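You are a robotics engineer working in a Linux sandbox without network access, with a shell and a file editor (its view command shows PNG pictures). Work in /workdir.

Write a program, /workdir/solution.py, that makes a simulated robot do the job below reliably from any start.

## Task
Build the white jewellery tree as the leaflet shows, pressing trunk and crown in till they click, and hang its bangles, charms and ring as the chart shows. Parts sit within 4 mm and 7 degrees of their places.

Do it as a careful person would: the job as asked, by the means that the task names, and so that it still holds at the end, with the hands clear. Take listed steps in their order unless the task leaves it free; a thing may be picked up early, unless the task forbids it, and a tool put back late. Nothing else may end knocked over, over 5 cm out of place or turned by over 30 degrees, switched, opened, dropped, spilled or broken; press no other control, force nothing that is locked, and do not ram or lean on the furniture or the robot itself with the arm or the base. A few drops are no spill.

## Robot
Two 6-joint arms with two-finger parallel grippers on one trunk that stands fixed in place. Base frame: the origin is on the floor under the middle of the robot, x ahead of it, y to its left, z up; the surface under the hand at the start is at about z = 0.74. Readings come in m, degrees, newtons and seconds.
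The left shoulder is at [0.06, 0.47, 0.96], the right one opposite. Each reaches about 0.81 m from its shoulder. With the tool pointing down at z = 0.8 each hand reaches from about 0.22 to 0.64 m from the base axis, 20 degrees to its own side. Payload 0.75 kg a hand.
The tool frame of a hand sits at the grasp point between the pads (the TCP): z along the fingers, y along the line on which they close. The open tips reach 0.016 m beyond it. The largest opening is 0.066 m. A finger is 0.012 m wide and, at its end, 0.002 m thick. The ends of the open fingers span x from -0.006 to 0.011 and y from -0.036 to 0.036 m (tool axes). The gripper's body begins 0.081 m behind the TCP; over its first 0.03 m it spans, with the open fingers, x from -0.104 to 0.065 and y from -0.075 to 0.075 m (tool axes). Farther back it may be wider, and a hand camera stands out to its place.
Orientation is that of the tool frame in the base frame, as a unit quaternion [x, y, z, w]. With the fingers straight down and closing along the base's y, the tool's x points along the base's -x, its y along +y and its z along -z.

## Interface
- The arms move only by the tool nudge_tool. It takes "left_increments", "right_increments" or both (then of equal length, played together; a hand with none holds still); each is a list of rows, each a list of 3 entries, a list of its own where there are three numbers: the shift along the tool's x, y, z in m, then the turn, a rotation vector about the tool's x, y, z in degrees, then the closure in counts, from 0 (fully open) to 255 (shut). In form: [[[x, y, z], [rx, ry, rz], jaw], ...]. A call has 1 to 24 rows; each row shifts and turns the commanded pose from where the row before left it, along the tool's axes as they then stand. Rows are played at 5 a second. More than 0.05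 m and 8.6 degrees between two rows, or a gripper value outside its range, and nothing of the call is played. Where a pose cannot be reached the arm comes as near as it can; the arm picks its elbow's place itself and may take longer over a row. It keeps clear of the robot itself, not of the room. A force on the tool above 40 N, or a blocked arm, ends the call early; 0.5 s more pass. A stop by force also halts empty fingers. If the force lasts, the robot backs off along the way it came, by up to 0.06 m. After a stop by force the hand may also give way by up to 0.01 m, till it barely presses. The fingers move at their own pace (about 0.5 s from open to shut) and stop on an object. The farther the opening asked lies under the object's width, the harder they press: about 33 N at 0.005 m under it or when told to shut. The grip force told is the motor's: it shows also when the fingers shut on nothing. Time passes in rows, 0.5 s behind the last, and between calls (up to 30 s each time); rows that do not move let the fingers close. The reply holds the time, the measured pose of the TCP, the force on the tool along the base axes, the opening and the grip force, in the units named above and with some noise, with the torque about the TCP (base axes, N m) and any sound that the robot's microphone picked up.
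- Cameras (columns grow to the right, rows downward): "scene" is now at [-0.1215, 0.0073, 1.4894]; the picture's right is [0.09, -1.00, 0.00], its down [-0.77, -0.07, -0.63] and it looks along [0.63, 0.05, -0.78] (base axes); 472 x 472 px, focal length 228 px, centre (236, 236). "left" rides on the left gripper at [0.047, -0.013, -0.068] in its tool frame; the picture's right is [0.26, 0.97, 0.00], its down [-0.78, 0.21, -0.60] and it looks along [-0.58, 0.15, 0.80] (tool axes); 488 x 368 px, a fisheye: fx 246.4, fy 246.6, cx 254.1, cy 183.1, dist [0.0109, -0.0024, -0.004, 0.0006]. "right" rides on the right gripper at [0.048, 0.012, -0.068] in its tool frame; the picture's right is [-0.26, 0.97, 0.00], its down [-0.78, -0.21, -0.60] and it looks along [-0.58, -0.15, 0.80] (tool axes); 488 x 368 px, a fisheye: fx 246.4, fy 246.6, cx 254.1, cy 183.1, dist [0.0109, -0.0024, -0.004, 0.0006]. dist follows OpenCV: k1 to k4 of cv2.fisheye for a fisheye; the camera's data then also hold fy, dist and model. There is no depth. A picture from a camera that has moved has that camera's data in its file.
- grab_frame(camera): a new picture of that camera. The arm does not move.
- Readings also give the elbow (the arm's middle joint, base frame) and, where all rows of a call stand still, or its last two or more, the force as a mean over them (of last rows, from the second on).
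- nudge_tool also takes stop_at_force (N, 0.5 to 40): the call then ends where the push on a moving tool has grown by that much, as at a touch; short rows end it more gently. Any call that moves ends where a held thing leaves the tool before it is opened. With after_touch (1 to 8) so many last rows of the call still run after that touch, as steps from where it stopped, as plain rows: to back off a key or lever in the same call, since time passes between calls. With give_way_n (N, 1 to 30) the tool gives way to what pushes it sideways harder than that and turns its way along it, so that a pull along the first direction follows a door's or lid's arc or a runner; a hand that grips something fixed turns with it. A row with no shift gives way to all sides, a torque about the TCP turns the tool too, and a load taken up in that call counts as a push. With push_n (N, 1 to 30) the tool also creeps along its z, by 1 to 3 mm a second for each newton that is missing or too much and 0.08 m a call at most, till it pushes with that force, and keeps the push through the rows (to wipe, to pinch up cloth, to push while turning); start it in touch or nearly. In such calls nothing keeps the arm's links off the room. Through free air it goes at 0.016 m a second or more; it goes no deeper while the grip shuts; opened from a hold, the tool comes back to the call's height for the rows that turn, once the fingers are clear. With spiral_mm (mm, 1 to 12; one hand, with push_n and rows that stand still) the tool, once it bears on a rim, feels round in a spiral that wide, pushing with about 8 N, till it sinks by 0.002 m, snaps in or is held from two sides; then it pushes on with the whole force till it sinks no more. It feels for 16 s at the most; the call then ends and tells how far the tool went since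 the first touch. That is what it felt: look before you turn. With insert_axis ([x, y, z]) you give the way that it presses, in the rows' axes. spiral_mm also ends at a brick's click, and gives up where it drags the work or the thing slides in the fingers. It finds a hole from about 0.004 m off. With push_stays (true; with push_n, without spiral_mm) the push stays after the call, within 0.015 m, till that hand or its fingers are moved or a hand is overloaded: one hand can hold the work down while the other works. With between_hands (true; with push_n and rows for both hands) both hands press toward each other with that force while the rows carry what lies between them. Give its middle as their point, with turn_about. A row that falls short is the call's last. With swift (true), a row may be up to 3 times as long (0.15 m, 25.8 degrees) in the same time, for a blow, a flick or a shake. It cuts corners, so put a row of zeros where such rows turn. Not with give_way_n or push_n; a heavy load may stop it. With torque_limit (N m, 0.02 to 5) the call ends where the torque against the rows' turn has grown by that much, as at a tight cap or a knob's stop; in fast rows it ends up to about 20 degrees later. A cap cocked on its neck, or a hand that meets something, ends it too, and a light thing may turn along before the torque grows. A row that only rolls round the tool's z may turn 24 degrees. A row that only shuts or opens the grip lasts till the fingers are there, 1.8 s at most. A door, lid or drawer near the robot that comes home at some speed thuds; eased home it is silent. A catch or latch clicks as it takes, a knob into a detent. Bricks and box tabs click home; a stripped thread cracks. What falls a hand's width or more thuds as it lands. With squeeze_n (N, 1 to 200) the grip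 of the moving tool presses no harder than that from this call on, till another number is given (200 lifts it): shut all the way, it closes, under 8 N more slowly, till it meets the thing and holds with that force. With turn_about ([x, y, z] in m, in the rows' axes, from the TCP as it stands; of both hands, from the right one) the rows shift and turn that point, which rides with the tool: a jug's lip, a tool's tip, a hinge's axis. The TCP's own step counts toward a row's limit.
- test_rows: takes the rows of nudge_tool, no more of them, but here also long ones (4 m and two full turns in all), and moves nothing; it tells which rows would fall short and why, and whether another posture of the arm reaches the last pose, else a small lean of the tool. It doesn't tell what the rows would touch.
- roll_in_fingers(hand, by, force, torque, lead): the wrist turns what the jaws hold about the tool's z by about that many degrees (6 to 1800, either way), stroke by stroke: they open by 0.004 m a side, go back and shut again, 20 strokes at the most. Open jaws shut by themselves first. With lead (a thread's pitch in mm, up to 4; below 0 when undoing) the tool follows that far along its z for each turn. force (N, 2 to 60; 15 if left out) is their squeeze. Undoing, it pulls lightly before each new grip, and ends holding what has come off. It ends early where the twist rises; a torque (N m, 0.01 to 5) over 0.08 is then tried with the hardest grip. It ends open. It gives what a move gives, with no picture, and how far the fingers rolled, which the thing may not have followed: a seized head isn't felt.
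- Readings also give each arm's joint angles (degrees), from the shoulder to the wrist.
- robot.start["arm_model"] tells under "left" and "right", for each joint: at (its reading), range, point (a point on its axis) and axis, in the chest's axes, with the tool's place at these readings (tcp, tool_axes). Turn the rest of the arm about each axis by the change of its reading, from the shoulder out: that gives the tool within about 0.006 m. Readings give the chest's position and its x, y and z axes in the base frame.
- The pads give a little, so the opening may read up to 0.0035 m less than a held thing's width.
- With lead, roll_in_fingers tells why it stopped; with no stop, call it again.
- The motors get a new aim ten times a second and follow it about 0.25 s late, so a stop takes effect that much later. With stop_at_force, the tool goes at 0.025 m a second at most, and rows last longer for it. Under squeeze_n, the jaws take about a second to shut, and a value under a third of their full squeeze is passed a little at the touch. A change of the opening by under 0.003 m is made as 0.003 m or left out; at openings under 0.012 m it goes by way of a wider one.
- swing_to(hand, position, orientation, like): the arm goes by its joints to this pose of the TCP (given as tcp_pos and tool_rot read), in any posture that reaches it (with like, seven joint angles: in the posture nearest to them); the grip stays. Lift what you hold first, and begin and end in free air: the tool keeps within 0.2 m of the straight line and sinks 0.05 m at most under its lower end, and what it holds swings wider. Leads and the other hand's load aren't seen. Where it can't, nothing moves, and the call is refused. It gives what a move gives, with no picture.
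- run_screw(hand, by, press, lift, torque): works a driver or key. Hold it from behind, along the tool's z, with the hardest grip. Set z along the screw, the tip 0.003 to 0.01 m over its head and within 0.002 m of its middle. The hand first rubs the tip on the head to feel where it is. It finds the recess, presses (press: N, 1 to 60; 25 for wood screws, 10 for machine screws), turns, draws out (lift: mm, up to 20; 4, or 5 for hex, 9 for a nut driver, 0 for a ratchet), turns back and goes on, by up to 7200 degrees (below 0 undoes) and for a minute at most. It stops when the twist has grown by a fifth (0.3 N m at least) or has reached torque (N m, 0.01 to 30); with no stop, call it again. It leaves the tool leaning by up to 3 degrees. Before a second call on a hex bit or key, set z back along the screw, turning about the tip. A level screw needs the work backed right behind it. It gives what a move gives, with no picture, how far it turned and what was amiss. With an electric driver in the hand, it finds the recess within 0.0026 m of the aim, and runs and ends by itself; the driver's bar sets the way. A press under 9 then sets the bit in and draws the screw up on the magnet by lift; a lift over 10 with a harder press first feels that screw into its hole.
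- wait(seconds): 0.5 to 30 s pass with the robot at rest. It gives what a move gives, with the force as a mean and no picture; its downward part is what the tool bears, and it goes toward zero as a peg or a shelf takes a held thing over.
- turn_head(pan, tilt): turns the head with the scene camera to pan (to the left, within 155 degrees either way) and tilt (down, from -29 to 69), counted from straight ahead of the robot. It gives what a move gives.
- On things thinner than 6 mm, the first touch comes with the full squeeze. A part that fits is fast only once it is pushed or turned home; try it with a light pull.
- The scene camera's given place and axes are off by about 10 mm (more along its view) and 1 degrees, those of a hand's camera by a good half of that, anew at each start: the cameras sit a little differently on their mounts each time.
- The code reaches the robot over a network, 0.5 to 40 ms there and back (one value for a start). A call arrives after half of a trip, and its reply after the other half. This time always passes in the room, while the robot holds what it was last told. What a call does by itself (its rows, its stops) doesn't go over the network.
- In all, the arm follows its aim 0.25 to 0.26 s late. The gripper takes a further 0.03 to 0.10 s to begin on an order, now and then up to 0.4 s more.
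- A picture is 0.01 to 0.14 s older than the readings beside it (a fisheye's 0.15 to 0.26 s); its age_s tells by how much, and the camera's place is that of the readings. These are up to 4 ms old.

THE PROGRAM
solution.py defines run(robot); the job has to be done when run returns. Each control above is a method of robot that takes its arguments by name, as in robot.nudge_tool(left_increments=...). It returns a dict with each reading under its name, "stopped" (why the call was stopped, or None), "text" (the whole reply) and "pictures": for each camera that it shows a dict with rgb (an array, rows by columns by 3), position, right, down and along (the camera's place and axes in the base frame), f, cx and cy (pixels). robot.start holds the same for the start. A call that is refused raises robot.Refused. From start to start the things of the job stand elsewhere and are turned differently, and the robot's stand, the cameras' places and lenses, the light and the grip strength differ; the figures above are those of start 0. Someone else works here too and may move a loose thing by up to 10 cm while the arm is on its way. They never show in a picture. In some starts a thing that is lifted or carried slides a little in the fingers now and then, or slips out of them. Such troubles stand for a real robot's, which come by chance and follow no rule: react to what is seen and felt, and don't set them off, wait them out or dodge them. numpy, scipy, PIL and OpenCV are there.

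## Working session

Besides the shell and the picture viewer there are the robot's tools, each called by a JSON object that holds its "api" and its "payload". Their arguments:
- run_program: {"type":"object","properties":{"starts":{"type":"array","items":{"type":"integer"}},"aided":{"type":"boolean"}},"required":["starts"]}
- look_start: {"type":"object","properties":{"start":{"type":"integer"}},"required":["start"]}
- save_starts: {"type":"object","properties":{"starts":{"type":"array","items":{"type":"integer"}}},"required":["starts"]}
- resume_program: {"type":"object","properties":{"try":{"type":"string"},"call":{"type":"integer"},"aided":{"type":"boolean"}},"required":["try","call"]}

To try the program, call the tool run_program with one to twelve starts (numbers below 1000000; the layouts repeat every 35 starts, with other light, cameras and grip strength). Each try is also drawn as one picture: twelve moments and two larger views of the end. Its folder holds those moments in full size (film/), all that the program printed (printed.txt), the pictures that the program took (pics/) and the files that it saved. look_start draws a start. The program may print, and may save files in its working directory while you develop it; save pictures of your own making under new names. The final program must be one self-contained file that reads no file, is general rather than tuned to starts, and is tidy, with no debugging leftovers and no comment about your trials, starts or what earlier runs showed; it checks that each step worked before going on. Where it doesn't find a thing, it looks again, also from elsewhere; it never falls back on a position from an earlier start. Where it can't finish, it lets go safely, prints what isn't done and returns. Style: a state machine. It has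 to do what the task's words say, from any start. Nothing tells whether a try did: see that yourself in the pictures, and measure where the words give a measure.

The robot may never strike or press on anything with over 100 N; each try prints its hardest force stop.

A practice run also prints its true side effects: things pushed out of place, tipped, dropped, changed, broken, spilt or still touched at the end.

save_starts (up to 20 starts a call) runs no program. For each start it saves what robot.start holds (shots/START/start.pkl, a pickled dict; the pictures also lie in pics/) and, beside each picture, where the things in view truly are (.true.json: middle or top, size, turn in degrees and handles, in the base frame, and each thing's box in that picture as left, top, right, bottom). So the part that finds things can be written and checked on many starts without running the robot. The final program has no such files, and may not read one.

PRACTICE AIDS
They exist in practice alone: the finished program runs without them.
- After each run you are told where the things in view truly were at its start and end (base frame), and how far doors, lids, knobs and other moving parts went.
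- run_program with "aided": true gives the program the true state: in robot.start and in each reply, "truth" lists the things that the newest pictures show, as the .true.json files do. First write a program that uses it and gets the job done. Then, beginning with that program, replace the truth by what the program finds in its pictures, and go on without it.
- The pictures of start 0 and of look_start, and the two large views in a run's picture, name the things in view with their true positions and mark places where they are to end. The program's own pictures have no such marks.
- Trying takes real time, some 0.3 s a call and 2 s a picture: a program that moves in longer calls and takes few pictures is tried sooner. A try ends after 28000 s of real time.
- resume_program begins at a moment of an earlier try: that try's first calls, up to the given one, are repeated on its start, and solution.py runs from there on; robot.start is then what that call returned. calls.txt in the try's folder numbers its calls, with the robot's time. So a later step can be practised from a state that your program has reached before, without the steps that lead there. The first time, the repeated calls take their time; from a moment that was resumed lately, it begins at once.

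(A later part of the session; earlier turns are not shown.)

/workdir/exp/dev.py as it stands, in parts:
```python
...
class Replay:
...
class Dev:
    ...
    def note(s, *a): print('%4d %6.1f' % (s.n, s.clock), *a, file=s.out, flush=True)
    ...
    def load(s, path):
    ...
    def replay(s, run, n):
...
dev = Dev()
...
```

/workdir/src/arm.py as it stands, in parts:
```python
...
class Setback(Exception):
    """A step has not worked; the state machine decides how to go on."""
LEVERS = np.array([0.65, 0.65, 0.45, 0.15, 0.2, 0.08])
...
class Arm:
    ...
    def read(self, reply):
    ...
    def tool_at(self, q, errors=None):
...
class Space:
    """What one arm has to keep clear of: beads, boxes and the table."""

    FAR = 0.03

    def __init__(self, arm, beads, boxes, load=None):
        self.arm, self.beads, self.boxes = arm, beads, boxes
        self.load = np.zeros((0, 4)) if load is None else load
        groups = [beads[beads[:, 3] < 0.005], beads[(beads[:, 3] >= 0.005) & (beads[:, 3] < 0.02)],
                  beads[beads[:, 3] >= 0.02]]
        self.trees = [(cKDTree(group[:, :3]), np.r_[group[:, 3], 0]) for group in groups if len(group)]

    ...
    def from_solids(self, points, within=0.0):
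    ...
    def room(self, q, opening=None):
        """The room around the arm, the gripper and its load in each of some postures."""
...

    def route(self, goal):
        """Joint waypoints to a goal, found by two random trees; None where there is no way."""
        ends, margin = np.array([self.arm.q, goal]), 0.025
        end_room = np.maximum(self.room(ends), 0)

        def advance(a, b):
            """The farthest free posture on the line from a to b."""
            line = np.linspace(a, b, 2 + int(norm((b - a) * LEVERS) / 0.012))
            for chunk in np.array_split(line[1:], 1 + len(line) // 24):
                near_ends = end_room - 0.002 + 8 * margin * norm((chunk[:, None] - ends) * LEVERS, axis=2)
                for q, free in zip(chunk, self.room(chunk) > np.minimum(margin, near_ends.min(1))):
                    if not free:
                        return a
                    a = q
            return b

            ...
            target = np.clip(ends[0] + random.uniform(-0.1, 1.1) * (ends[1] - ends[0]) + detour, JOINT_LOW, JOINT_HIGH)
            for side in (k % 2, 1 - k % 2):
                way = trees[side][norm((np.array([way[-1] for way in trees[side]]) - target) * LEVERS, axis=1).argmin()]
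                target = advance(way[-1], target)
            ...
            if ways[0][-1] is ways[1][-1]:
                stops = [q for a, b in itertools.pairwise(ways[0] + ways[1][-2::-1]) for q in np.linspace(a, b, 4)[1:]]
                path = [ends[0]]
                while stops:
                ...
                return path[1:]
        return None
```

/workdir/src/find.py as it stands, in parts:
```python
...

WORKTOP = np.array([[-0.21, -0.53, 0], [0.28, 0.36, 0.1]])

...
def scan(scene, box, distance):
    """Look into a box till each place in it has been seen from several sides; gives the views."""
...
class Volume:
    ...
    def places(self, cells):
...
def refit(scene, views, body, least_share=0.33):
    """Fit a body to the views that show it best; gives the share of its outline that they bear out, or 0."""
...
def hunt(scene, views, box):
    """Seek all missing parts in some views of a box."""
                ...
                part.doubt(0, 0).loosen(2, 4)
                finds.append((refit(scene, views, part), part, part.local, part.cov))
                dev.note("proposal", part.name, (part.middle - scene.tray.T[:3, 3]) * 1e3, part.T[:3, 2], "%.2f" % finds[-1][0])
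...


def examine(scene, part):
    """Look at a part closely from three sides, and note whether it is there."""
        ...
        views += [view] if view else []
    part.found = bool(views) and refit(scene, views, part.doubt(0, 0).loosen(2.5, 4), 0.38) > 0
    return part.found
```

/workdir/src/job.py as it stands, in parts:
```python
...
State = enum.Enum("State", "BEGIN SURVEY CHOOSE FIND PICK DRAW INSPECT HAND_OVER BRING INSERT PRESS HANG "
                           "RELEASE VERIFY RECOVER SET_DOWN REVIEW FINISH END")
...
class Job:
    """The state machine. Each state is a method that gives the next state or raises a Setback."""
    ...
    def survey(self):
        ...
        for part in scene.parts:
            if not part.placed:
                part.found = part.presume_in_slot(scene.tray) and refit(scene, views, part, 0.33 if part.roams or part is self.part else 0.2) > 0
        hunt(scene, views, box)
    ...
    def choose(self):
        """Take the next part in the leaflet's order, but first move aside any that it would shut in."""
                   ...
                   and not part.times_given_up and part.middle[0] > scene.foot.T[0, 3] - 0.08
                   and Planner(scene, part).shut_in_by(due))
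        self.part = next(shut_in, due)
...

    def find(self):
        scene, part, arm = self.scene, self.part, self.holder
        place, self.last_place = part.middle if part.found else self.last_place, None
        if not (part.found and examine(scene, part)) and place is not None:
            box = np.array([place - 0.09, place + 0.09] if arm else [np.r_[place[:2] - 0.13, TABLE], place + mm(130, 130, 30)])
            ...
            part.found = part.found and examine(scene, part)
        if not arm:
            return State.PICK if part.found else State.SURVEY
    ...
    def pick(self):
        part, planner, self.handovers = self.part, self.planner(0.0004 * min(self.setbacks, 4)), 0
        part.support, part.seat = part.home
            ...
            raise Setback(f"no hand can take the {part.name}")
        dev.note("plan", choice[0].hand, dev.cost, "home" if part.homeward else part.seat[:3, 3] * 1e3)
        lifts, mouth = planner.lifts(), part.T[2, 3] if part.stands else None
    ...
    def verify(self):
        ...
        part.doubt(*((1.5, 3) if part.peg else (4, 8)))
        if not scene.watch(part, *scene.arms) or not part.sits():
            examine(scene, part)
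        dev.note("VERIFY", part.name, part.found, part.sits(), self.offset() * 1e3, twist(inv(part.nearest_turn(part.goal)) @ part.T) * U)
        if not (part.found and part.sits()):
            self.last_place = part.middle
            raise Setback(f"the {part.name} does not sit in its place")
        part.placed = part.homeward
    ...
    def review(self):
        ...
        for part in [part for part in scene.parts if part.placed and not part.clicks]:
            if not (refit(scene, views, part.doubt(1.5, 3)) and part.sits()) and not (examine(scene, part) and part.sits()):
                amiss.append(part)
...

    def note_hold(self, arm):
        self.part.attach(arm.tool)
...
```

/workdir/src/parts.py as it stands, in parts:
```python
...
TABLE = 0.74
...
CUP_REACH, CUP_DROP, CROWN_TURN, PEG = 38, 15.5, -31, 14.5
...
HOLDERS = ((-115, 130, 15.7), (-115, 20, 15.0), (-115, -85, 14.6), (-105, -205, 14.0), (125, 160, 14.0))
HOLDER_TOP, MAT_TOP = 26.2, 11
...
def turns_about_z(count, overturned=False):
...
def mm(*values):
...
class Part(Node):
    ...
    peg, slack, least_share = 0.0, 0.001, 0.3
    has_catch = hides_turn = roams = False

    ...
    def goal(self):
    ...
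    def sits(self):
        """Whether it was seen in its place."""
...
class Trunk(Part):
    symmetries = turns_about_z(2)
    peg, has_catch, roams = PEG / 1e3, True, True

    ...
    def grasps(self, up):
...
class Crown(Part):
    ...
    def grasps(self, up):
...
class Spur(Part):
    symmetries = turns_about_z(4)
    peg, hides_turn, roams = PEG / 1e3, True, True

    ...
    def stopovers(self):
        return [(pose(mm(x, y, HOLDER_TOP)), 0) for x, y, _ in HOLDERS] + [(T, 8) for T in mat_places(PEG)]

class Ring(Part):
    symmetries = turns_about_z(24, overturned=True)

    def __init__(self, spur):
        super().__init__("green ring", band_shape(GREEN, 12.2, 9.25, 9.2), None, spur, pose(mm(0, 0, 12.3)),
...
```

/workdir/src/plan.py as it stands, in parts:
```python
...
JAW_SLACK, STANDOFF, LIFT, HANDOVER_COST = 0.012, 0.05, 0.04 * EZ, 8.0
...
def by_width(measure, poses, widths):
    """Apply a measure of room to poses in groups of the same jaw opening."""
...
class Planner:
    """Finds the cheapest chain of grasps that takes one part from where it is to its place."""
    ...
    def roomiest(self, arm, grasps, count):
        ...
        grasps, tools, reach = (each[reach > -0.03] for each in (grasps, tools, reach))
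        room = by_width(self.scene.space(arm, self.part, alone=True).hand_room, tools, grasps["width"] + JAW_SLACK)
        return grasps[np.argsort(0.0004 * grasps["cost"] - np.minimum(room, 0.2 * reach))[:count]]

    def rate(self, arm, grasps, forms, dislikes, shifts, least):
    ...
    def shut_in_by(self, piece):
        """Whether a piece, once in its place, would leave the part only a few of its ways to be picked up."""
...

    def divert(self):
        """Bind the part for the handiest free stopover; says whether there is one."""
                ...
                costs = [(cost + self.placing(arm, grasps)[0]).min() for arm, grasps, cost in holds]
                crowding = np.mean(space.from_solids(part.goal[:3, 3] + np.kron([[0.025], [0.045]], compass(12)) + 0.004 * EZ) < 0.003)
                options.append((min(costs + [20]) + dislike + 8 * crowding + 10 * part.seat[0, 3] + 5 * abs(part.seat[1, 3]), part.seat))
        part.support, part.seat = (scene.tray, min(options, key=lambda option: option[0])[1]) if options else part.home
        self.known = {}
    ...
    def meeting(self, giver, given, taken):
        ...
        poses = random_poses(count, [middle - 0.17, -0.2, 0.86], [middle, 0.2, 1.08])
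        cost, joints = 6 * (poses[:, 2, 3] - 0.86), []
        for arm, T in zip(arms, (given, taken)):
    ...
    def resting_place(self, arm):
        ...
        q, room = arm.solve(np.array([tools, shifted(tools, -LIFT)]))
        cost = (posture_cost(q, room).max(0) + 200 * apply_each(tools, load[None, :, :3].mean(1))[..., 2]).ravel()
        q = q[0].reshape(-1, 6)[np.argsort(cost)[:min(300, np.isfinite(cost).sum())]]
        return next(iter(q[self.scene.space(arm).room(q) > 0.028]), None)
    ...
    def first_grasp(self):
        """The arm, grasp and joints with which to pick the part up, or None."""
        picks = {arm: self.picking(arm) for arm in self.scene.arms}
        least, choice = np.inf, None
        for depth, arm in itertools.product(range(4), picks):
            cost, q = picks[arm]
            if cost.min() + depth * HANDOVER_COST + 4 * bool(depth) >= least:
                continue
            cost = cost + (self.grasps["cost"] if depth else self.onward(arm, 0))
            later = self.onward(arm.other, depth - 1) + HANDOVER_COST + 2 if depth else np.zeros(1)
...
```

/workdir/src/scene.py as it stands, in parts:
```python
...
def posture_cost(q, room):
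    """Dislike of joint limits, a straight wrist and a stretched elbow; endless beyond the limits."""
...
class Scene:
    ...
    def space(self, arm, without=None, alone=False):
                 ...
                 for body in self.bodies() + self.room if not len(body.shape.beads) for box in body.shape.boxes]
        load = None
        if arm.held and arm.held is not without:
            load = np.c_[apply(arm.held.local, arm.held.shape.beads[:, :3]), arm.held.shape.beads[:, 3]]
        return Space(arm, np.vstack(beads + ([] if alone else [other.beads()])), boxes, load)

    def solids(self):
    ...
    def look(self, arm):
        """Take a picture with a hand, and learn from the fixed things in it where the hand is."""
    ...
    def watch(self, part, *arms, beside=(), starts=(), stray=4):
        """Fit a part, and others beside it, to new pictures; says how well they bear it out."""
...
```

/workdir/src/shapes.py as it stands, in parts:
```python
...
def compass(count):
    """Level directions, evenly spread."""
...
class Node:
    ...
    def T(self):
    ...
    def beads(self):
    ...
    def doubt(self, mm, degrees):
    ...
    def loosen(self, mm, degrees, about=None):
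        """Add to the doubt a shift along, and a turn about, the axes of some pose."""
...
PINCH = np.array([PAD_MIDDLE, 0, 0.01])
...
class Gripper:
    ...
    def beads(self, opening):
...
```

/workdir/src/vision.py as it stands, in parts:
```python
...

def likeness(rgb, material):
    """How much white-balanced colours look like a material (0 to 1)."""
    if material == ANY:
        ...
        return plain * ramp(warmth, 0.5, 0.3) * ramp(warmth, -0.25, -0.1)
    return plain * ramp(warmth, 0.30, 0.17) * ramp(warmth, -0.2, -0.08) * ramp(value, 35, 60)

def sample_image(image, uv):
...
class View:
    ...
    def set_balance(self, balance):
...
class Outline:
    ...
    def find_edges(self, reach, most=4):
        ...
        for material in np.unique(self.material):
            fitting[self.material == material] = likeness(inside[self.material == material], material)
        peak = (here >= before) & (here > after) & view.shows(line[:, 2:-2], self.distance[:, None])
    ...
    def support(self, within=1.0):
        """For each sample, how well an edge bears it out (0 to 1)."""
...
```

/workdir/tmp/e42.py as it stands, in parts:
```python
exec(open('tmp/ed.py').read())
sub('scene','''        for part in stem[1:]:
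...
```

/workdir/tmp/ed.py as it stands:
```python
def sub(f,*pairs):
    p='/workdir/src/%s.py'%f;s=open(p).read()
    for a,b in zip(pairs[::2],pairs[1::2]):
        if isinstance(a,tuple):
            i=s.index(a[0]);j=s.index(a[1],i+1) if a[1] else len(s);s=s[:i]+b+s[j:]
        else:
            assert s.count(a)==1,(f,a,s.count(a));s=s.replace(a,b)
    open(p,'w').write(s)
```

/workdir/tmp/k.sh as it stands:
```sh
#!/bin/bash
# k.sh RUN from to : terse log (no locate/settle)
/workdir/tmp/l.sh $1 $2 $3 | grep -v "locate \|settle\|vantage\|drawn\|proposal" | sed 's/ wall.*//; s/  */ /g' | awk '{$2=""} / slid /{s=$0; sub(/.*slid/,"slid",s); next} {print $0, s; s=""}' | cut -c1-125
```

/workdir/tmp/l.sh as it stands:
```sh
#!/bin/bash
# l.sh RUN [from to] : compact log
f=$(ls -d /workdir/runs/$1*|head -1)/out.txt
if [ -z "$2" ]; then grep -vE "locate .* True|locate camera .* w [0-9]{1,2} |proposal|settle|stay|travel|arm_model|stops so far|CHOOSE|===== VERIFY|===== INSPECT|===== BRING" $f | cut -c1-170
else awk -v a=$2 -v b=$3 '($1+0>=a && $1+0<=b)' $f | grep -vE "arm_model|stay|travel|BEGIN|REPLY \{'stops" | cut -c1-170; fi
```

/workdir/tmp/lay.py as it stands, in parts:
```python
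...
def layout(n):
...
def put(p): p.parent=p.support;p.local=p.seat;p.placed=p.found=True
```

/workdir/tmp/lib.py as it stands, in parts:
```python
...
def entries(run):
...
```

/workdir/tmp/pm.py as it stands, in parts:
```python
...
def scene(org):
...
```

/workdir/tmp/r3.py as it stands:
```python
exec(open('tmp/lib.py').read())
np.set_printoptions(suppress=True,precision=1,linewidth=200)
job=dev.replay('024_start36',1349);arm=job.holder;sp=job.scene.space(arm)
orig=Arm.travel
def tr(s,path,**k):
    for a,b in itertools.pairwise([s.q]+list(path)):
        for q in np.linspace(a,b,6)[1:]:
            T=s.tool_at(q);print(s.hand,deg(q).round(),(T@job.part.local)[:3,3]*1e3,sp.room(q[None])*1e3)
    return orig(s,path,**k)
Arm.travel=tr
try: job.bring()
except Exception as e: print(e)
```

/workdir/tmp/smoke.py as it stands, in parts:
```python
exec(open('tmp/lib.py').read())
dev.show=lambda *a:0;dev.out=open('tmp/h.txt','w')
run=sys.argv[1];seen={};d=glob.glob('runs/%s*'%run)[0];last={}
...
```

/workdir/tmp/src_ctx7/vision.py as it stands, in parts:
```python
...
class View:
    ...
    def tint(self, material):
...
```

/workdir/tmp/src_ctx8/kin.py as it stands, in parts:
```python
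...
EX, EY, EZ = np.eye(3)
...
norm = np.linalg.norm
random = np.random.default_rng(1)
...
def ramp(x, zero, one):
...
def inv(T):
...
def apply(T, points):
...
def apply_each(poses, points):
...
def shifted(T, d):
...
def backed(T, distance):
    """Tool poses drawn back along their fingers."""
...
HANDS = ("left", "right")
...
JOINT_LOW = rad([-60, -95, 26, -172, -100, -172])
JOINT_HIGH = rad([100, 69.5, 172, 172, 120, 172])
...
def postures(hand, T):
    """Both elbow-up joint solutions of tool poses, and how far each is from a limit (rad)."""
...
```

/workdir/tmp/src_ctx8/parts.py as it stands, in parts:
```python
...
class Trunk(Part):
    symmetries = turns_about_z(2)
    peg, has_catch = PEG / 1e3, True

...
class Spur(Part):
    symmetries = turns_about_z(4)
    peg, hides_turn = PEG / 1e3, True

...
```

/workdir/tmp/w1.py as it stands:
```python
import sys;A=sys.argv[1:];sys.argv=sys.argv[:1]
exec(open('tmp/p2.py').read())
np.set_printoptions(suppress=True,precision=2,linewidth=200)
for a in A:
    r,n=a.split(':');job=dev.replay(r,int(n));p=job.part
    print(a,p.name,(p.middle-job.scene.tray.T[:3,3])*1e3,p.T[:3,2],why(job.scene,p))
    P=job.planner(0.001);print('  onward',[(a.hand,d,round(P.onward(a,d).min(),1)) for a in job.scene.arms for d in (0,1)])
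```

```bash
cd /workdir; export OMP_NUM_THREADS=1 OPENBLAS_NUM_THREADS=1; cat > tmp/e43.py <<'E'
exec(open('tmp/ed.py').read())
sub('parts','for x, y, _ in HOLDERS] +','for x, y, _ in HOLDERS[:3] + HOLDERS[4:]] +')
sub('job',('        part, planner, self.handovers = self.part','        dev.note("plan"'),
'''        part, self.handovers = self.part, 0
        for planner in map(self.planner, mm(0, 1.5, 3, 5)):
            part.support, part.seat = part.home
            choice = not self.early and planner.first_grasp() or planner.divert() and planner.first_grasp()
            if choice:
                break
        else:
            self.setbacks += 3
            raise Setback(f"no hand can take the {part.name}")
''','dev.cost, "home"','dev.cost, planner.lenience, "home"')
sub('plan',
'''        room = by_width(self.scene.space(arm, self.part, alone=True).hand_room, tools, grasps["width"] + JAW_SLACK)
        return grasps[np.argsort(0.0004 * grasps["cost"] - np.minimum(room, 0.2 * reach))[:count]]
''','''        space, room = self.scene.space(arm, self.part, alone=True), 0.2 * reach
        for poses, slack in ((tools, JAW_SLACK), (tools, 0), (backed(tools, STANDOFF), JAW_SLACK), (shifted(tools, LIFT), 0)):
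            alive = room > -0.012
            room[alive] = np.minimum(room[alive], by_width(space.hand_room, poses[alive], grasps["width"][alive] + slack))
        return grasps[np.argsort(0.0004 * grasps["cost"] - room)[:count]]
''',
'''        """The arm, grasp and joints with which to pick the part up, or None."""
''','''        """The arm, grasp and joints with which to pick the part up, or None.

        A lenient planner makes do with a grasp from which the part can only be laid down elsewhere.
        """
''',
'''        least, choice = np.inf, None
        for depth, arm''','''        least, choice = np.inf, None
        for arm, (cost, q) in picks.items():
            if self.lenience and cost.min() + 60 < least:
                least, choice = cost.min() + 60, (arm, self.grasps[cost.argmin()], q[cost.argmin()])
                dev.cost = round(float(least), 1), -1
        for depth, arm''',
('                crowding = np.mean(','        part.support, part.seat = (scene.tray'),
'''                options.append((min(costs + [20]) + dislike + self.awkwardness(part.goal[:3, 3]), part.seat))
''',
'''    def divert(self):''','''    def awkwardness(self, places):
        """Dislike of leaving the part at places that are crowded, or far off for one of the hands."""
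        space, local = self.scene.space(self.scene.arms[0], self.part, alone=True), apply(inv(self.scene.tray.T), places)
        around = places[..., None, :] + np.kron([[0.025], [0.045], [0.065]], compass(12)) + 0.004 * EZ
        return 12 * np.mean(space.from_solids(around) < 0.003, -1) + 10 * local[..., 0] + 5 * np.abs(local[..., 1])

    def divert(self):''',
('        cost = (posture_cost(q, room).max(0) + 200 *','        q = q[0].reshape(-1, 6)'),
'''        middles = apply_each(tools, load[None, :, :3].mean(1))
        cost = 200 * middles[..., 2] + 2 * self.awkwardness(middles * [1, 1, 0] + (TABLE + MAT_TOP / 1e3) * EZ)
        cost = (posture_cost(q, room).max(0) + cost).ravel()
''',
'cost, joints = 6 * (poses[:, 2, 3] - 0.86), []','cost, joints = 6 * (poses[:, 2, 3] - 0.86) + 3 * ramp(poses[:, 0, 3], middle - 0.09, middle - 0.17), []')
sub('arm','''    """What one arm has to keep clear of: beads, boxes and the table."""
''','''    """What one arm has to keep clear of: beads, boxes and the table. A load is to stay ahead of the brink."""
''','''boxes, load=None):
        self.arm, self.beads, self.boxes = arm, beads, boxes
''','''boxes, load=None, brink=-np.inf):
        self.arm, self.beads, self.boxes, self.brink = arm, beads, boxes, brink
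''',
'''    def route(self, goal):''','''    def ahead(self, q):
        """How far the load is ahead of the brink in each of some postures."""
        return apply_each(self.arm.tool_at(q), np.vstack([self.load[::8, :3], PINCH]))[..., 0].mean(1) - self.brink

    def route(self, goal):''',
'end_room = np.maximum(self.room(ends), 0)','end_room, overhang = np.maximum(self.room(ends), 0), max(0.015 - self.ahead(ends).min(), 0)',
'''                for q, free in zip(chunk, self.room(chunk) > np.minimum(margin, near_ends.min(1))):
''','''                safe = self.ahead(chunk) + overhang > 20 * (margin - 0.025)
                for q, free in zip(chunk, safe & (self.room(chunk) > np.minimum(margin, near_ends.min(1)))):
''')
sub('scene','''        load = None
''','''        load, brink = None, -np.inf
''','''arm.held.shape.beads[:, 3]]
''','''arm.held.shape.beads[:, 3]]
            brink = self.tray.T[0, 3] - 0.11
''','boxes, load)','boxes, load, brink)')
E
python3 tmp/e43.py; cat tmp/f36.py; sed -i 's/sp=job.scene.space(arm)$//; s/sp.room/job.scene.space(s).room/; s/np.linspace(a,b,6)\[1:\]:/np.linspace(a,b,4)[1:] if s.held else ():/' tmp/r3.py; time python3 tmp/r3.py | cut -c1-100
```

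```text
exec(open('/workdir/tmp/lay.py').read())
# dry run of CHOOSE + PICK planning for loose parts
for n in map(int,sys.argv[1:]):
    sc=layout(n);job=Job(sc.robot);job.scene=sc;s='';t0=time.time()
    for p in sc.parts:
        if not p.found: p.times_given_up=9
    while job.choose() is not State.REVIEW:
        p=job.part
        if p in sc.parts[10:12] or job.early:
            P=job.planner(0);c=None if job.early else P.first_grasp()
            if c is None and P.divert(): c=P.first_grasp()
            s+=' | %s@%d%s %s %s/%d,%d'%(p.name[:8],sum(q.placed for q in sc.parts),'E'*job.early,'' if p.homeward else (p.seat[:2,3]*1e3).round().astype(int),'%s%.0f%s'%(c[0].hand[0],dev.cost[0],'>'*dev.cost[1]) if c else 'NONE',*[np.isfinite(P.picking(a)[0]).sum() for a in sc.arms])
            if c is None: p.times_given_up+=1;continue
        put(p);p.placed=p.homeward;p.times_given_up+=not(p.homeward or job.early)
    print(n,s,'%.0fs'%(time.time()-t0),flush=True)
1352 2001.6 stay left [ -6. -20.  95.   0.  80.   0.] [-0.   0.   0.1  0.1 -0.  -0.2] [-1.  1. -1.] 
right [ 34.   7. 113.  74.  52. 125.] [361.5 -57.  978.4] [30.]
right [ 37.  -5. 100.  41.  54. 129.] [ 364.1  -78.  1082.2] [30.]
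right [ 41. -17.  87.   7.  56. 133.] [ 387.4 -144.5 1233. ] [30.]
right [ 50.  -2.  90. -22.  65. 131.] [ 428.1 -157.8 1073.5] [30.]
right [ 58.  13.  93. -51.  74. 129.] [ 454.4 -178.7  990.5] [30.]
right [ 66.  28.  96. -80.  83. 127.] [ 465.3 -145.7  965.6] [25.]
1353 2005.2 REPLY {'stopped': 'stopped in row 12 (right hand): the held thing left the tool; the com
something has fallen
real	0m1.119s
user	0m0.930s
sys	0m0.128s
```

```bash
cd /workdir; export OMP_NUM_THREADS=1 OPENBLAS_NUM_THREADS=1; cat > tmp/e44.py <<'E'
exec(open('tmp/ed.py').read())
sub('arm',('    def ahead(self, q):','    def route(self'),'''    def carried(self, q):
        """Where the load is in each of some postures."""
        return apply_each(self.arm.tool_at(q), np.vstack([self.load[::8, :3], PINCH])).mean(1)

    def tauten(self, path, advance):
        """Make a path of joint waypoints shorter and lower, as far as it stays free."""
        def toil(stops):
            q = np.vstack([np.linspace(a, b, 6) for a, b in itertools.pairwise(stops)])
            return norm(np.diff(q, axis=0) * LEVERS, axis=1) @ (self.carried(q[1:])[:, 2] - TABLE)

        stops, path = [q for a, b in itertools.pairwise(path) for q in np.linspace(a, b, 4)[1:]], path[:1]
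        while stops:
            skip = next(k for k in reversed(range(len(stops))) if not k or advance(path[-1], stops[k]) is stops[k])
            path, stops = path + [stops[skip]], stops[skip + 1:]
        for k in random.integers(1, len(path) - 1, 30) if len(path) > 2 and len(self.load) else ():
            a, old, b = path[k - 1:k + 2]
            slack = a + random.uniform() * (b - a) - old
            new = np.clip(old + slack * random.uniform(-0.2, 0.7, 6), JOINT_LOW, JOINT_HIGH)
            if toil([a, new, b]) < 0.98 * toil([a, old, b]) and advance(a, new) is new and advance(new, b) is b:
                path[k] = new
        return path[1:]

''',
'max(0.015 - self.ahead(ends).min(), 0)','min(self.brink, self.carried(ends)[:, 0].min() - 0.015)','end_room, overhang =','end_room, brink =',
'safe = self.ahead(chunk) + overhang > 20 * (margin - 0.025)','safe = self.carried(chunk)[:, 0] > brink + 20 * (margin - 0.025)',
('                stops = [q for a, b in itertools.pairwise(ways[0]','        return None\n'),'''                return self.tauten(ways[0] + ways[1][-2::-1], advance)
''')
E
python3 tmp/e44.py; time python3 tmp/r3.py | grep ^right| cut -c1-100
cat > tmp/f36.py <<'E'
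exec(open('/workdir/tmp/lay.py').read())
# dry run of CHOOSE + PICK planning for loose parts
for n in map(int,sys.argv[1:]):
    sc=layout(n);job=Job(sc.robot);job.scene=sc;s='';t0=time.time()
    for p in sc.parts:
        if not p.found: p.times_given_up=9
    while job.choose() is not State.REVIEW:
        p=job.part
        if p.parent is not sc.tray or job.early:
            for P in map(job.planner,mm(0,1.5,3,5)):
                p.support,p.seat=p.home
                c=not job.early and P.first_grasp() or P.divert() and P.first_grasp()
                if c:break
            if not c or P.lenience or dev.cost[0]>15 or not p.homeward: s+=' | %s%s%s %s%s'%(p.name[:8],'E'*job.early,'' if p.homeward else (p.seat[:2,3]*1e3).round().astype(int),'%s%.0f%s'%(c[0].hand[0],dev.cost[0],'>'*dev.cost[1]) if c else 'NONE',' L%.1f'%(P.lenience*1e3) if P.lenience else '')
            if not c: p.times_given_up+=1;continue
        put(p);p.placed=p.homeward;p.times_given_up+=not(p.homeward or job.early)
    print(n,s,flush=True)
E
(timeout 560 python3 tmp/f36.py $(seq 0 17) > tmp/o1.txt 2>&1 & timeout 560 python3 tmp/f36.py $(seq 18 34) > tmp/o2.txt 2>&1; wait); cat tmp/o1.txt tmp/o2.txt | grep "|\|Err"
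```

```text
right [ 31.  12. 118.  83.  51. 125.] [371.  -72.1 932.3] [30.]
right [ 32.   4. 110.  58.  52. 128.] [369.6 -84.3 983.1] [30.]
right [ 34.  -4. 103.  33.  53. 132.] [ 393.5 -117.3 1044.7] [30.]
right [ 45.   7. 100.  -5.  63. 130.] [ 384.3 -168.6  927.1] [30.]
right [ 56.  18.  98. -43.  73. 129.] [ 427.9 -206.8  908.2] [30.]
right [ 66.  28.  96. -80.  83. 127.] [ 465.3 -145.7  965.6] [25.]
0  | green riE[ -60 -150] r3
1  | spurE[-115   20] l6
2  | spurE[-115  -85] r3 | green riE[ -60 -150] r3
3  | spurE[-115  130] l6
4  | crown r19> | spurE[-115  -85] r7 | green riE[ -60 -150] r3
5  | spurE[-115   20] l2 | green ri[ -60 -150] NONE L5.0
7  | long tru l18>
8  | short tr r15 | crown r16>
9  | spurE[-115   20] l2
10  | spurE[-115   20] r2 | green riE[ -60 -150] r3
12  | spurE[-115   20] l3
13  | green riE[-130 -150] r4
14  | green riE[-60 -30] r3 | spurE[-115  130] l2
18  | short tr r16>
20  | spurE[-115   20] l2
22  | spurE[-115   20] r6
23  | spurE[-115  -85] r2
27  | spurE[-115   20] l3
28  | green riE[ -60 -150] r4 | spurE[-115   20] l2
29  | spurE[-115   20] l2
30  | spurE[-130 -150] r3
32  | spurE[-115   20] r3
34  | spurE[125 160] l6
real	0m1.371s
user	0m1.132s
sys	0m0.121s
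```

```bash
cd /workdir; export OMP_NUM_THREADS=1 OPENBLAS_NUM_THREADS=1; python3 tmp/p2.py 5:11:0 5:11:3 5:11:4 5:11:5 5:11:10; sed 's/^exec.*/exec(open("tmp\/lay.py").read())/; s/^r,n,h=.*/n,k,h=map(int,sys.argv[1].split(":"));sc=layout(n);job=Job(sc.robot);job.scene=sc;p=job.part=sc.parts[k];a=sc.arms[h];print((p.middle-sc.tray.T[:3,3])*1e3)/; s/\[:8\]/[:4]/' tmp/w2.py > tmp/w3.py; python3 tmp/w3.py 5:11:1
```

```text
5:11:0  r n3420 reach 471 bent 459 free 0 (best 0.7) pick 0 inf
5:11:3  r n3420 reach 471 bent 459 free 0 (best 0.8) pick 0 inf
5:11:4  r n3420 reach 471 bent 459 free 2 (best 1.3) pick 2 4.9
5:11:5  r n3420 reach 471 bent 459 free 0 (best 0.6) pick 0 inf
5:11:10  r n3420 reach 471 bent 459 free 0 (best 0.1) pick 0 inf
[ 104. -179.   16.]
[[ 0.  0. 40.]]
[ 0.6 -0.3 -0.8] [ 43.  67.  41. -41.  61.  84.] [ 3.2 10.4  0.7  4.5  9.8 16.6] [ 2.  7.  2.  5.  8. 10.]
[ 0.6 -0.3 -0.7] [ 44.  68.  42. -49.  62.  91.] [ 3.6  9.9  0.6  5.4 11.  17.1] [2. 6. 2. 4. 7. 9.]
[ 0.5 -0.2 -0.8] [ 42.  69.  38. -36.  64. -99.] [0.6 8.3 0.6 5.2 8.3 8.3] [1. 5. 1. 4. 6. 9.]
[ 0.5 -0.2 -0.9] [  41.   69.   34.  -30.   66. -104.] [1.3 6.2 0.5 4.8 6.2 6.2] [0. 4. 0. 3. 6. 8.]
```

```bash
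cd /workdir; export OMP_NUM_THREADS=1 OPENBLAS_NUM_THREADS=1; cat > tmp/e45.py <<'E'
exec(open('tmp/ed.py').read())
sub('job','and Planner(scene, part).shut_in_by(due))','and any(Planner(scene, part, (), lenience).shut_in_by(due) for lenience in mm(0, 2.5)))',
('    def find(self):','        if not arm:'),'''    def find(self):
        part, arm = self.part, self.holder
        self.seek()
''',
'''        if not scene.watch(part, *scene.arms) or not part.sits():
            examine(scene, part)
''','''        if not scene.watch(part, *scene.arms) or not part.sits():
            self.seek()
''',
'''        if not (part.found and part.sits()):
            self.last_place = part.middle
''','''        if not part.found or part.homeward and not part.sits():
''',
'''    def note_hold(self, arm):''','''    def seek(self):
        """Look closely at the part; if it is not there, look all around that place."""
        scene, part = self.scene, self.part
        place, self.last_place = part.middle if part.found else self.last_place, None
        if not (part.found and examine(scene, part)) and place is not None:
            box = place + ([[-0.09], [0.09]] if self.holder else [[-0.13, -0.13, TABLE - place[2]], mm(130, 130, 30)])
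            hunt(scene, scan(scene, box, 0.2), box)
            part.found = part.found and examine(scene, part)

    def note_hold(self, arm):''')
E
python3 tmp/e45.py; python3 tmp/f36.py 5
grep -E "FOUND spur|=====.*spur" runs/024_start48/out.txt | cut -c1-90 | head -9; awk '$1>=860 && $1<=1000' runs/024_start48/out.txt | grep -E "proposal spur" | cut -c1-90 | sort -k1,1n -s | awk '{if(c[$1]++<2)print}'
```

```text
5  | green riE[ -60 -150] r5 L1.5 | spurE[-115   20] l2
 882 1257.7 ===== FIND spur wall 1648 cpu 141 mem 220
 882 1257.7 ===== SURVEY spur wall 1648 cpu 141 mem 220
 935 1371.9 ===== RECOVER spur wall 1734 cpu 152 mem 239
 935 1371.9 ===== FIND spur wall 1734 cpu 152 mem 239
 935 1371.9 ===== SURVEY spur wall 1734 cpu 152 mem 239
 986 1501.2 FOUND spur True 0.41 [178.04 200.94  27.36] [-0.02 -0.01  1.  ]
 986 1501.2 ===== FIND spur wall 1830 cpu 165 mem 235
 994 1530.4 ===== PICK spur wall 1848 cpu 166 mem 235
1002 1542.0 ===== DRAW spur wall 1858 cpu 167 mem 235
 935 1371.9 proposal spur [174.41 200.34  20.65] [-0.37  0.24  0.9 ] 0.00
 935 1371.9 proposal spur [55.33 53.02 39.53] [-0.27  0.95 -0.12] 0.00
 986 1501.2 proposal spur [87.94 17.15 40.74] [ 0.22  0.96 -0.18] 0.00
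 986 1501.2 proposal spur [ 87.9  -23.25  40.57] [ 0.17 -0.95 -0.25] 0.00
```

```bash
cd /workdir; export OMP_NUM_THREADS=1 OPENBLAS_NUM_THREADS=1; cat tmp/t2.py | head -20; grep -E "proposal spur" runs/024_start48/out.txt | cut -c1-90 | head -5; grep -n "def views\|def show" -A6 exp/dev.py | cut -c1-200 | head -12
```

```text
exec(open('tmp/lib.py').read())
dev.show=lambda *a:0;ims=[];VV=[]
for s in sys.argv[1:]:
    job=dev.replay('019_start'+s,999);sc=job.scene;views=job.views
    dev.out=open('tmp/h%s.txt'%s,'w');t=time.time()
    for p in sc.parts: p.found=False
    for g,size in zip(sc.signs,SIGNS): g.shape=sign_shape(*size);g.local[2,3]=.744;refit(sc,views,g.doubt([20,12,0],[0,0,7]))
    dev.volumes=[]
    for p in sc.parts:
        if p.slot is not None:
            p.parent,p.local=sc.tray,p.slot;p.doubt(1,2);p.found=refit(sc,views,p);
    print(s,' '.join('%.2f'%p.found for p in sc.parts),'t %.1f'%(time.time()-t))
    hunt(sc,views,sc.tray.T[:3,3]+WORKTOP)
    print('t %.1f'%(time.time()-t),[p.name for p in sc.parts if not p.found])
    pickle.dump({p.name:inv(sc.tray.T)@p.T for p in sc.parts if p.found and p.parent is None}|{'signs':[inv(sc.tray.T)@g.T for g in sc.signs]},open('tmp/poses%s.pkl'%s,'wb'))
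    VV+=[cv2.resize(np.dstack([np.uint8(255*v.T[::-1,::-1])]*3),None,fx=2,fy=2) for v in dev.volumes[:1]]
    for p in sc.parts[:4]+sc.parts[10:12]:
        v=max(views,key=lambda v:v.sees(p.beads[:,:3],.6).mean()**3/norm(p.middle-v.eye))
        o=Outline(v,p,[p]);im=draw(v,[o.find_edges(3)] if len(o.uv) else [],3)
        im=cv2.getRectSubPix(im,(330,300),tuple(3*v.project(p.middle)));cv2.putText(im,'%s %s %d'%(s,p.name,p.found>0),(3,20),0,.6,(0,255,255),2);ims.append(im)
  62  113.6 proposal spur [175.54 200.72  28.14] [ 0.07 -0.06  1.  ] 0.00
  62  113.6 proposal spur [ 289.51 -101.68   19.65] [-0.97 -0.2  -0.16] 0.00
  62  113.6 proposal spur [174.06 203.17  23.05] [-0.29  0.6   0.74] 0.00
  62  113.6 proposal spur [ 294.01 -100.48   20.85] [ 0.97 -0.01 -0.24] 0.00
  62  113.6 proposal spur [313.77 -32.16  58.06] [-0.28  0.85  0.45] 0.00
74:    def show(s, views, outs, label=''):
75-        f = s.dir + 'v%04d_%s.jpg' % (s.n, label.replace(' ', '_')[:30]); s.shown.append(f)
76-        cv2.imwrite(f, np.hstack([draw(v, outs, 2, '%d %s' % (s.n, label))[:736] if v.dist is not None else draw(v, outs, 2, label)[104:840] for v in views]))
77-    def checkpoint(s, job):
79-        if s.log:
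80-            with open('c%04d.pkl' % s.n, 'wb') as f: Pick(f).dump((job, random.bit_generator.state, s.truth))
```

```bash
cd /workdir; export OMP_NUM_THREADS=1 OPENBLAS_NUM_THREADS=1; grep -B1 -E "proposal spur \[17[45]" runs/024_start48/out.txt | grep locate | cut -c1-110; awk '$1>=987 && $1<=1001' runs/024_start48/out.txt | grep "locate spur" | cut -c1-110; ls runs/024_start48 | grep -E "^v09(8[7-9]|9)" | tr '\n' ' '; python3 tmp/m.py 024_start48 0.5 994
```

```text
  62  113.6 locate spur blur 2.1 share 0.31 w 146 False  [ 3.51  0.23 -0.42 -2.22 -3.49 -0.39] [0.22 0.21 0.3 
  62  113.6 locate spur blur 2.0 share 0.24 w 134 False  [ 0.62 -5.42  5.15 -4.43  5.29 -0.92] [0.29 0.26 0.42
 935 1371.9 locate spur blur 2.2 share 0.31 w 143 False  [-4.64 -0.91  7.23  1.87  2.59  0.17] [0.22 0.18 0.53
 994 1530.4 locate spur blur 4.2 share 0.43 w 174 True  [ 0.67  0.07  0.42  1.15 -0.88  4.59] [0.13 0.12 0.12 
 998 1537.2 locate spur blur 1.8 share 0.45 w 68 True  [-0.35 -0.11 -0.23  0.05  0.11  6.41] [0.72 0.35 0.28 0
1000 1539.1 locate spur blur 2.3 share 0.48 w 66 True  [-0.11  0.15 -0.05 -0.27 -0.01  1.3 ] [0.65 0.25 0.2  0
v0988_camera.jpg v0991_camera.jpg v0994_camera.jpg v0994_spur.jpg v0998_camera.jpg v0998_spur.jpg 
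```

View /workdir/tmp/a.png

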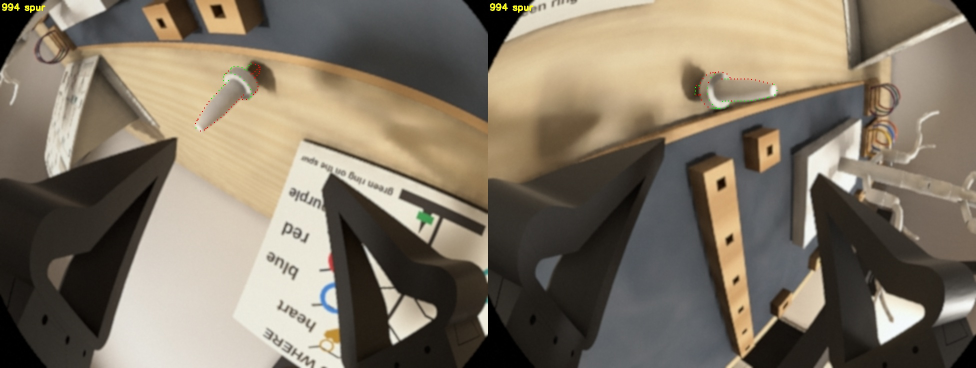

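```bash
cd /workdir; export OMP_NUM_THREADS=1 OPENBLAS_NUM_THREADS=1; cat > tmp/w4.py <<'E'
exec(open('tmp/lib.py').read())
np.set_printoptions(suppress=True,precision=2,linewidth=200);dev.out=open('tmp/h.txt','w')
def show(views,outs,label=''):
    if label=='camera':return
    for o in outs:
        m=o.material==o.body.shape.material
        a,b=[sample_image(o.view.rgb,o.uv+d*o.normal)[m]+6 for d in(-1.7,1.7)]
        P=lambda x:np.percentile(x,[15,50,85])
        print(label,'n',m.sum(),'warm in',P(np.log(a[:,0]/a[:,2])),'out',P(np.log(b[:,0]/b[:,2])),'like',P(likeness(a-6,o.body.shape.material)),'contr',P(norm(a-b,axis=1)/(a.mean(1)+25)),'sup %.2f %.2f'%(o.support()[m].mean(),o.support()[~m].mean() if (~m).any() else 0))
dev.show=show
r,n=sys.argv[1].split(':');job=dev.replay(r,int(n))
try: job.find()
except Replay.End as e: print(e)
E
cp -r src tmp/src_now; python3 tmp/w4.py 024_start48:986
```

```text
spur n 70 warm in [0.11 0.18 0.28] out [0.25 0.3  0.35] like [0.12 0.94 1.  ] contr [0.16 0.31 0.57] sup 0.40 0.50
spur n 69 warm in [0.12 0.2  0.31] out [0.27 0.31 0.34] like [0.   0.76 1.  ] contr [0.15 0.35 0.61] sup 0.38 0.21
spur n 68 warm in [0.08 0.18 0.28] out [0.28 0.33 0.49] like [0.18 0.92 1.  ] contr [0.19 0.53 0.81] sup 0.51 0.39
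```

```bash
cd /workdir; export OMP_NUM_THREADS=1 OPENBLAS_NUM_THREADS=1; sed -n '/^class Replay/,/^class Dev/p' exp/dev.py | cut -c1-220 | head -16; cat > tmp/e46.py <<'E'
exec(open('tmp/ed.py').read())
sub('vision','''def likeness(rgb, material):
    """How much white-balanced colours look like a material (0 to 1)."""''','''def likeness(rgb, material, tint=0.0):
    """How much white-balanced colours look like a material (0 to 1); white may have a warm tint."""''',
'ramp(warmth, 0.30, 0.17)','ramp(warmth - tint, 0.30, 0.17)','likeness(inside[self.material == material], material)','likeness(inside[self.material == material], material, 0.1)')
E
python3 tmp/e46.py; cat >> tmp/lib.py <<'E'
def relook(run,a,b):
    """job at checkpoint a, with the hand views logged up to call b"""
    job=dev.replay(run,a);sc=job.scene;views=[]
    class R:
        def grab_frame(s,camera): return e['rep']
    sc.robot=R()
    for e in entries(run):
        if e['n']>b: break
        if e['n']>a and isinstance(e['rep'],dict):
            if e['name']=='grab_frame':
                c=list(e['rep']['pictures'])[0];p=e['rep']['pictures'][c]
                if c!='scene': views.append(sc.look(sc.arms[HANDS.index(c)]));views[-1].n=e['n']
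            elif 'left_tcp_pos' in e['rep']:
                for arm in sc.arms: arm.read(e['rep'])
    for v in views: v.set_balance(v.arm.balance)
    return job,views
def states(run):
    return [(int(l.split()[0]),l.split()[3],l.split('=====')[1].split(' wall')[0].split(None,1)[1:]) for l in open(glob.glob('/workdir/runs/%s*'%run)[0]+'/out.txt') if '=====' in l]
E
cat > tmp/s1.py <<'E'
exec(open('tmp/lib.py').read())
# offline first survey: per loose part the true share and the best share elsewhere; least slot shares
dev.show=lambda *a:0
for run in sys.argv[1:]:
    S=states(run);k=[s[1] for s in S].index('SURVEY');notes=[];dev.note=lambda *a:notes.append(a)
    job,views=relook(run,S[k][0],S[k+1][0]);scan=lambda *a:views;notes.clear();job.survey()
    sc=job.scene;P=[(p.middle-sc.tray.T[:3,3])*1e3 for p in sc.parts[:3]];s=''
    for p in sc.parts:
        pr=[(float(n[4]),n[2]) for n in notes if n[0]=='proposal' and n[1]==p.name];lo=[float(n[2].split()[3]) for n in notes if n[0]=='locate' and n[1]==p.name]
        if pr:
            m=(p.middle-sc.tray.T[:3,3])*1e3;sh=lo[-len(pr):]
            far=[h for h,(_,x) in zip(sh,pr) if min(norm(x-y) for y in ([m]+P*(p in sc.parts[:3])))>25]
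            s+=' %s%s %.0f/%.0f'%(p.name[:2],'' if p.found else '!!',100*max(sh),100*max(far+[0]))+('/%.0f'%(100*lo[0]) if p.slot is not None else '')
    print(run[4:],s,'| slots',*['%.0f'%(100*min(float(n[2].split()[3]) for n in notes if n[0]=='locate' and w in n[1])) for w in('bough','bangle','square','heart')],flush=True)
E
R=$(cd runs; ls -d 02[34]_*); (timeout 560 python3 tmp/s1.py $(echo "$R"|head -10) > tmp/o1.txt 2>&1 & timeout 560 python3 tmp/s1.py $(echo "$R"|tail -10) > tmp/o2.txt 2>&1; wait); cat tmp/o1.txt tmp/o2.txt | tail -22
```

```text
class Replay:
    class Refused(Exception): pass
    class End(BaseException): pass
    def __init__(s, run, n=0):
        s.f = open(run + '/log.pkl', 'rb'); s.n = n; s.start = Unpick(s.f).load()['rep']
    def __getattr__(s, name):
        if name.startswith('__'): raise AttributeError(name)
        def call(**a):
            while True:
                try: e = Unpick(s.f).load()
                except EOFError: raise s.End('end of log')
                if e['n'] > s.n and (e['name'] == name or name == 'grab_frame' or e['name'] == 'grab_frame'): break
            if e['name'] != name or a.get('camera') != e['args'].get('camera'): raise s.End('diverged at %d: %s for %s' % (e['n'], e['name'], name))
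            s.n = dev.n = e['n']
            if isinstance(e['rep'], str): raise s.Refused(e['rep'])
            dev.heed(e['rep']); return e['rep']
start35  lo 76/25/9 sp 76/29/10 gr 72/13 | slots 75 43 56 46
start37  lo 70/31/16 me 70/29/11 sh 81/28/8 cr 73/27/17 sp 75/34/5 gr 82/11 | slots 75 58 66 61
start40  lo 81/26/15 me 68/25/11 sp 78/32/5 gr 83/12 | slots 79 53 59 45
start44  lo 59/31/13 me 65/32/14 sh 78/32/11 cr 82/26/13 sp 65/32/8 gr 62/0 | slots 74 42 63 48
start46  sh 70/25/5 sp 84/29/7 gr 70/0 | slots 75 48 59 53
start47  lo 79/26/10 sp 74/42/5 gr 62/0 | slots 74 53 60 52
start49  lo 75/24/19 me 67/25/16 sh 61/26/11 cr 67/24/12 sp 67/29/7 gr 68/0 | slots 76 42 54 33
start50  lo 82/17/16 me 75/17/18 sh 73/26/15 sp 69/34/4 gr 38/0 | slots 77 47 61 37
start54  lo!! 57/25/11 me 71/27/12 sh 75/34/10 cr 78/31/15 sp 66/37/9 gr!! 31/0 | slots 75 42 55 49
start57  me 78/16/17 sh 79/18/12 sp 63/30/9 gr 68/0 | slots 74 56 67 46
start36  lo 73/10/16 me 70/10/18 sp 59/41/8 gr 52/0 | slots 78 49 48 52
start39  lo 74/27/17 me 72/24/18 sh 75/26/12 cr 71/28/9 sp 71/35/9 gr 68/0 | slots 76 52 55 43
start42  lo 71/27/15 me 73/25/16 cr 73/33/12 sp 67/41/10 gr 63/0 | slots 70 47 56 45
start43  lo 76/21/13 me 65/21/14 sh 75/22/5 cr 70/25/6 sp 74/33/7 gr 48/0 | slots 68 39 61 42
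start48  sp 45/26/7 gr 71/0 | slots 67 33 49 40
start52  lo 81/29/13 me 75/32/13 sh 68/29/11 cr 78/30/13 sp 53/33/8 gr 72/0 | slots 74 47 53 60
start53  lo 70/25/13 me 61/27/21 sh 64/26/8 sp 51/27/9 gr 74/0 | slots 70 51 60 46
start55  lo 70/20/11 sp 63/39/6 gr 52/0 | slots 74 56 59 51
start56  lo 72/0/14 me 80/0/18 sh 69/39/9 sp 85/33/8 gr 61/0 | slots 74 58 70 53
start59  me 63/20/7 sp 80/29/7 gr 65/6 | slots 75 36 56 52
```

```bash
cd /workdir; export OMP_NUM_THREADS=1 OPENBLAS_NUM_THREADS=1; cat > tmp/e47.py <<'E'
exec(open('tmp/ed.py').read())
sub('find','finds.append((refit(scene, views, part), part','finds.append((refit(scene, views, part, part.least_share + 0.03), part',
'loosen(2.5, 4), 0.38)','loosen(2.5, 4), part.least_share + 0.06)')
sub('parts','''    symmetries = turns_about_z(24, overturned=True)

    def __init__(self, spur)''','''    symmetries, least_share = turns_about_z(24, overturned=True), 0.19

    def __init__(self, spur)''')
sub('job','refit(scene, views, part, 0.33 if part.roams or part is self.part else 0.2) > 0','refit(scene, views, part, least) > 0',
'''            if not part.placed:
                part.found = part.presume''','''            least = part.least_share if part.peg or part is self.part else 0.19
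            if not part.placed:
                part.found = part.presume''',
'refit(scene, views, part.doubt(1.5, 3))','refit(scene, views, part.doubt(1.5, 3), part.least_share)')
sub('parts','has_catch = hides_turn = roams = False','has_catch = hides_turn = False','peg, hides_turn, roams = PEG / 1e3, True, True','peg, hides_turn = PEG / 1e3, True')
p='src/parts.py';s=open(p).read().replace('peg, has_catch, roams = PEG / 1e3, True, True','peg, has_catch = PEG / 1e3, True');open(p,'w').write(s)
E
python3 tmp/e47.py; cat > tmp/s2.py <<'E'
exec(open('tmp/lib.py').read())
# s2.py RUN a b name : offline survey with details for one part
np.set_printoptions(suppress=True,precision=2,linewidth=200)
dev.show=lambda *a:0;run,a,b,name=sys.argv[1:5];notes=[];dev.note=lambda *a:notes.append(a)
job,views=relook(run,int(a),int(b));scan=lambda *a:views;notes.clear()
try: job.survey()
except Setback as e: print(e)
for m,n in itertools.pairwise(notes):
    if n[0]=='proposal' and n[1]==name or n[0]=='FOUND': print(*n,m[2] if n[0]=='proposal' else '')
E
python3 - <<'E'
exec(open('tmp/lib.py').read())
print(states('023_start54')[:5]);print([s for s in states('023_start49') if s[0]>1560][:12]);print([s for s in states('023_start57') if s[0]>1335][:12])
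E
grep "FOUND long" runs/023_start54/out.txt
```

```text
[(0, 'BEGIN', []), (19, 'SURVEY', []), (64, 'CHOOSE', []), (64, 'FIND', ['long trunk']), (64, 'SURVEY', ['long trunk'])]
[(1568, 'DRAW', ['heart charm']), (1570, 'INSPECT', ['heart charm']), (1571, 'BRING', ['heart charm']), (1577, 'HANG', ['heart charm']), (1579, 'RECOVER', ['heart charm']), (1581, 'FIND', ['heart charm']), (1640, 'SURVEY', ['heart charm']), (1693, 'RECOVER', ['heart charm'])]
[(1362, 'RELEASE', ['heart charm']), (1365, 'RECOVER', ['heart charm']), (1380, 'FIND', ['heart charm']), (1429, 'SURVEY', ['heart charm']), (1474, 'FIND', ['heart charm']), (1504, 'SURVEY', ['heart charm']), (1551, 'RECOVER', ['heart charm']), (1562, 'FIND', ['heart charm']), (1562, 'SURVEY', ['heart charm']), (1607, 'FIND', ['heart charm']), (1614, 'PICK', ['heart charm']), (1614, 'RECOVER', ['heart charm'])]
  64  111.2 FOUND long trunk False 0.56 [ 139.16 -151.32   21.17] [ 0.21  0.98 -0.02]
  64  111.2 FOUND long trunk False 0.53 [ 139.62 -151.3    21.61] [ 0.18  0.98 -0.03]
  64  111.2 FOUND long trunk False 0.44 [-141.74    1.63   29.35] [ 0.74 -0.67 -0.08]
 108  244.7 FOUND long trunk True 0.63 [-201.5    84.27   12.33] [-0.8   0.57 -0.17]
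```

```bash
cd /workdir; export OMP_NUM_THREADS=1 OPENBLAS_NUM_THREADS=1; sed -i 's/WORKTOP = np.array(\[\[-0.21,/WORKTOP = np.array([[-0.23,/' src/find.py; (python3 tmp/s2.py 023_start49 1640 1693 "heart charm" > tmp/o1.txt & python3 tmp/s2.py 023_start57 1504 1551 "heart charm" > tmp/o2.txt; wait); cat tmp/o1.txt tmp/o2.txt; python3 tmp/s2.py 023_start54 19 64 "long trunk" | grep long; python3 tmp/w1.py 023_start57:1614; python3 tmp/m.py 023_start57 0.5 1614
```

```text
the heart charm is nowhere to be seen
proposal heart charm [  79.44 -153.68   12.77] [-0.26  0.06 -0.96] 0.00 blur 1.6 share 0.28 w 141
proposal heart charm [-227.29  326.52   79.69] [-0.98  0.02 -0.18] 0.00 blur 1.4 share 0.32 w 61
proposal heart charm [  75.35 -156.72   13.64] [-0.23  0.05 -0.97] 0.00 blur 1.5 share 0.20 w 145
proposal heart charm [ 10.53 -93.74  75.44] [-0.39  0.61 -0.69] 0.00 blur 1.8 share 0.17 w 72
proposal heart charm [  28.12 -119.13   53.09] [ 0.47 -0.39  0.79] 0.00 blur 1.5 share 0.13 w 105
proposal heart charm [  91.31 -175.87   24.97] [0.55 0.17 0.82] 0.00 blur 1.8 share 0.15 w 157
proposal heart charm [  96.48 -192.73   23.39] [0.48 0.   0.87] 0.00 blur 1.8 share 0.21 w 145
proposal heart charm [ 105.9  -163.98   13.88] [0.18 0.08 0.98] 0.40 blur 1.7 share 0.40 w 125
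proposal heart charm [ 107.54 -195.8    16.09] [0.22 0.04 0.97] 0.33 blur 1.8 share 0.33 w 103
proposal heart charm [ 124.64 -183.8    11.26] [ 0.2  -0.06  0.98] 0.45 blur 1.7 share 0.45 w 81
FOUND heart charm False 0.45 [ 124.64 -183.8    11.26] [ 0.2  -0.06  0.98] 
FOUND heart charm True 0.40 [ 105.9  -163.98   13.88] [0.18 0.08 0.98] 
proposal long trunk [ 139.45 -151.37   21.54] [ 0.19  0.98 -0.02] 0.55 blur 2.2 share 0.55 w 282
proposal long trunk [-141.72    1.71   29.38] [ 0.74 -0.67 -0.08] 0.45 blur 2.5 share 0.45 w 388
proposal long trunk [-118.42 -174.86   32.03] [0.09 0.38 0.92] 0.00 blur 2.8 share 0.29 w 302
proposal long trunk [-201.55   87.31   26.49] [ 0.15  0.04 -0.99] 0.00 blur 3.0 share 0.25 w 264
proposal long trunk [-153.62 -162.     19.16] [-0.22  0.83 -0.52] 0.00 blur 2.5 share 0.24 w 275
FOUND long trunk False 0.55 [ 139.45 -151.37   21.54] [ 0.19  0.98 -0.02] 
FOUND long trunk False 0.45 [-141.72    1.71   29.38] [ 0.74 -0.67 -0.08] 
023_start57:1614 heart charm [ 104.88 -163.84   11.68] [-0.06  0.07  1.  ]  r n538 reach 38 bent 38 free 0 (best -65.4) pick 0 inf
  onward [('left', 0, np.float64(1.2)), ('left', 1, np.float64(13.6)), ('right', 0, np.float64(5.1)), ('right', 1, np.float64(9.8))]
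```

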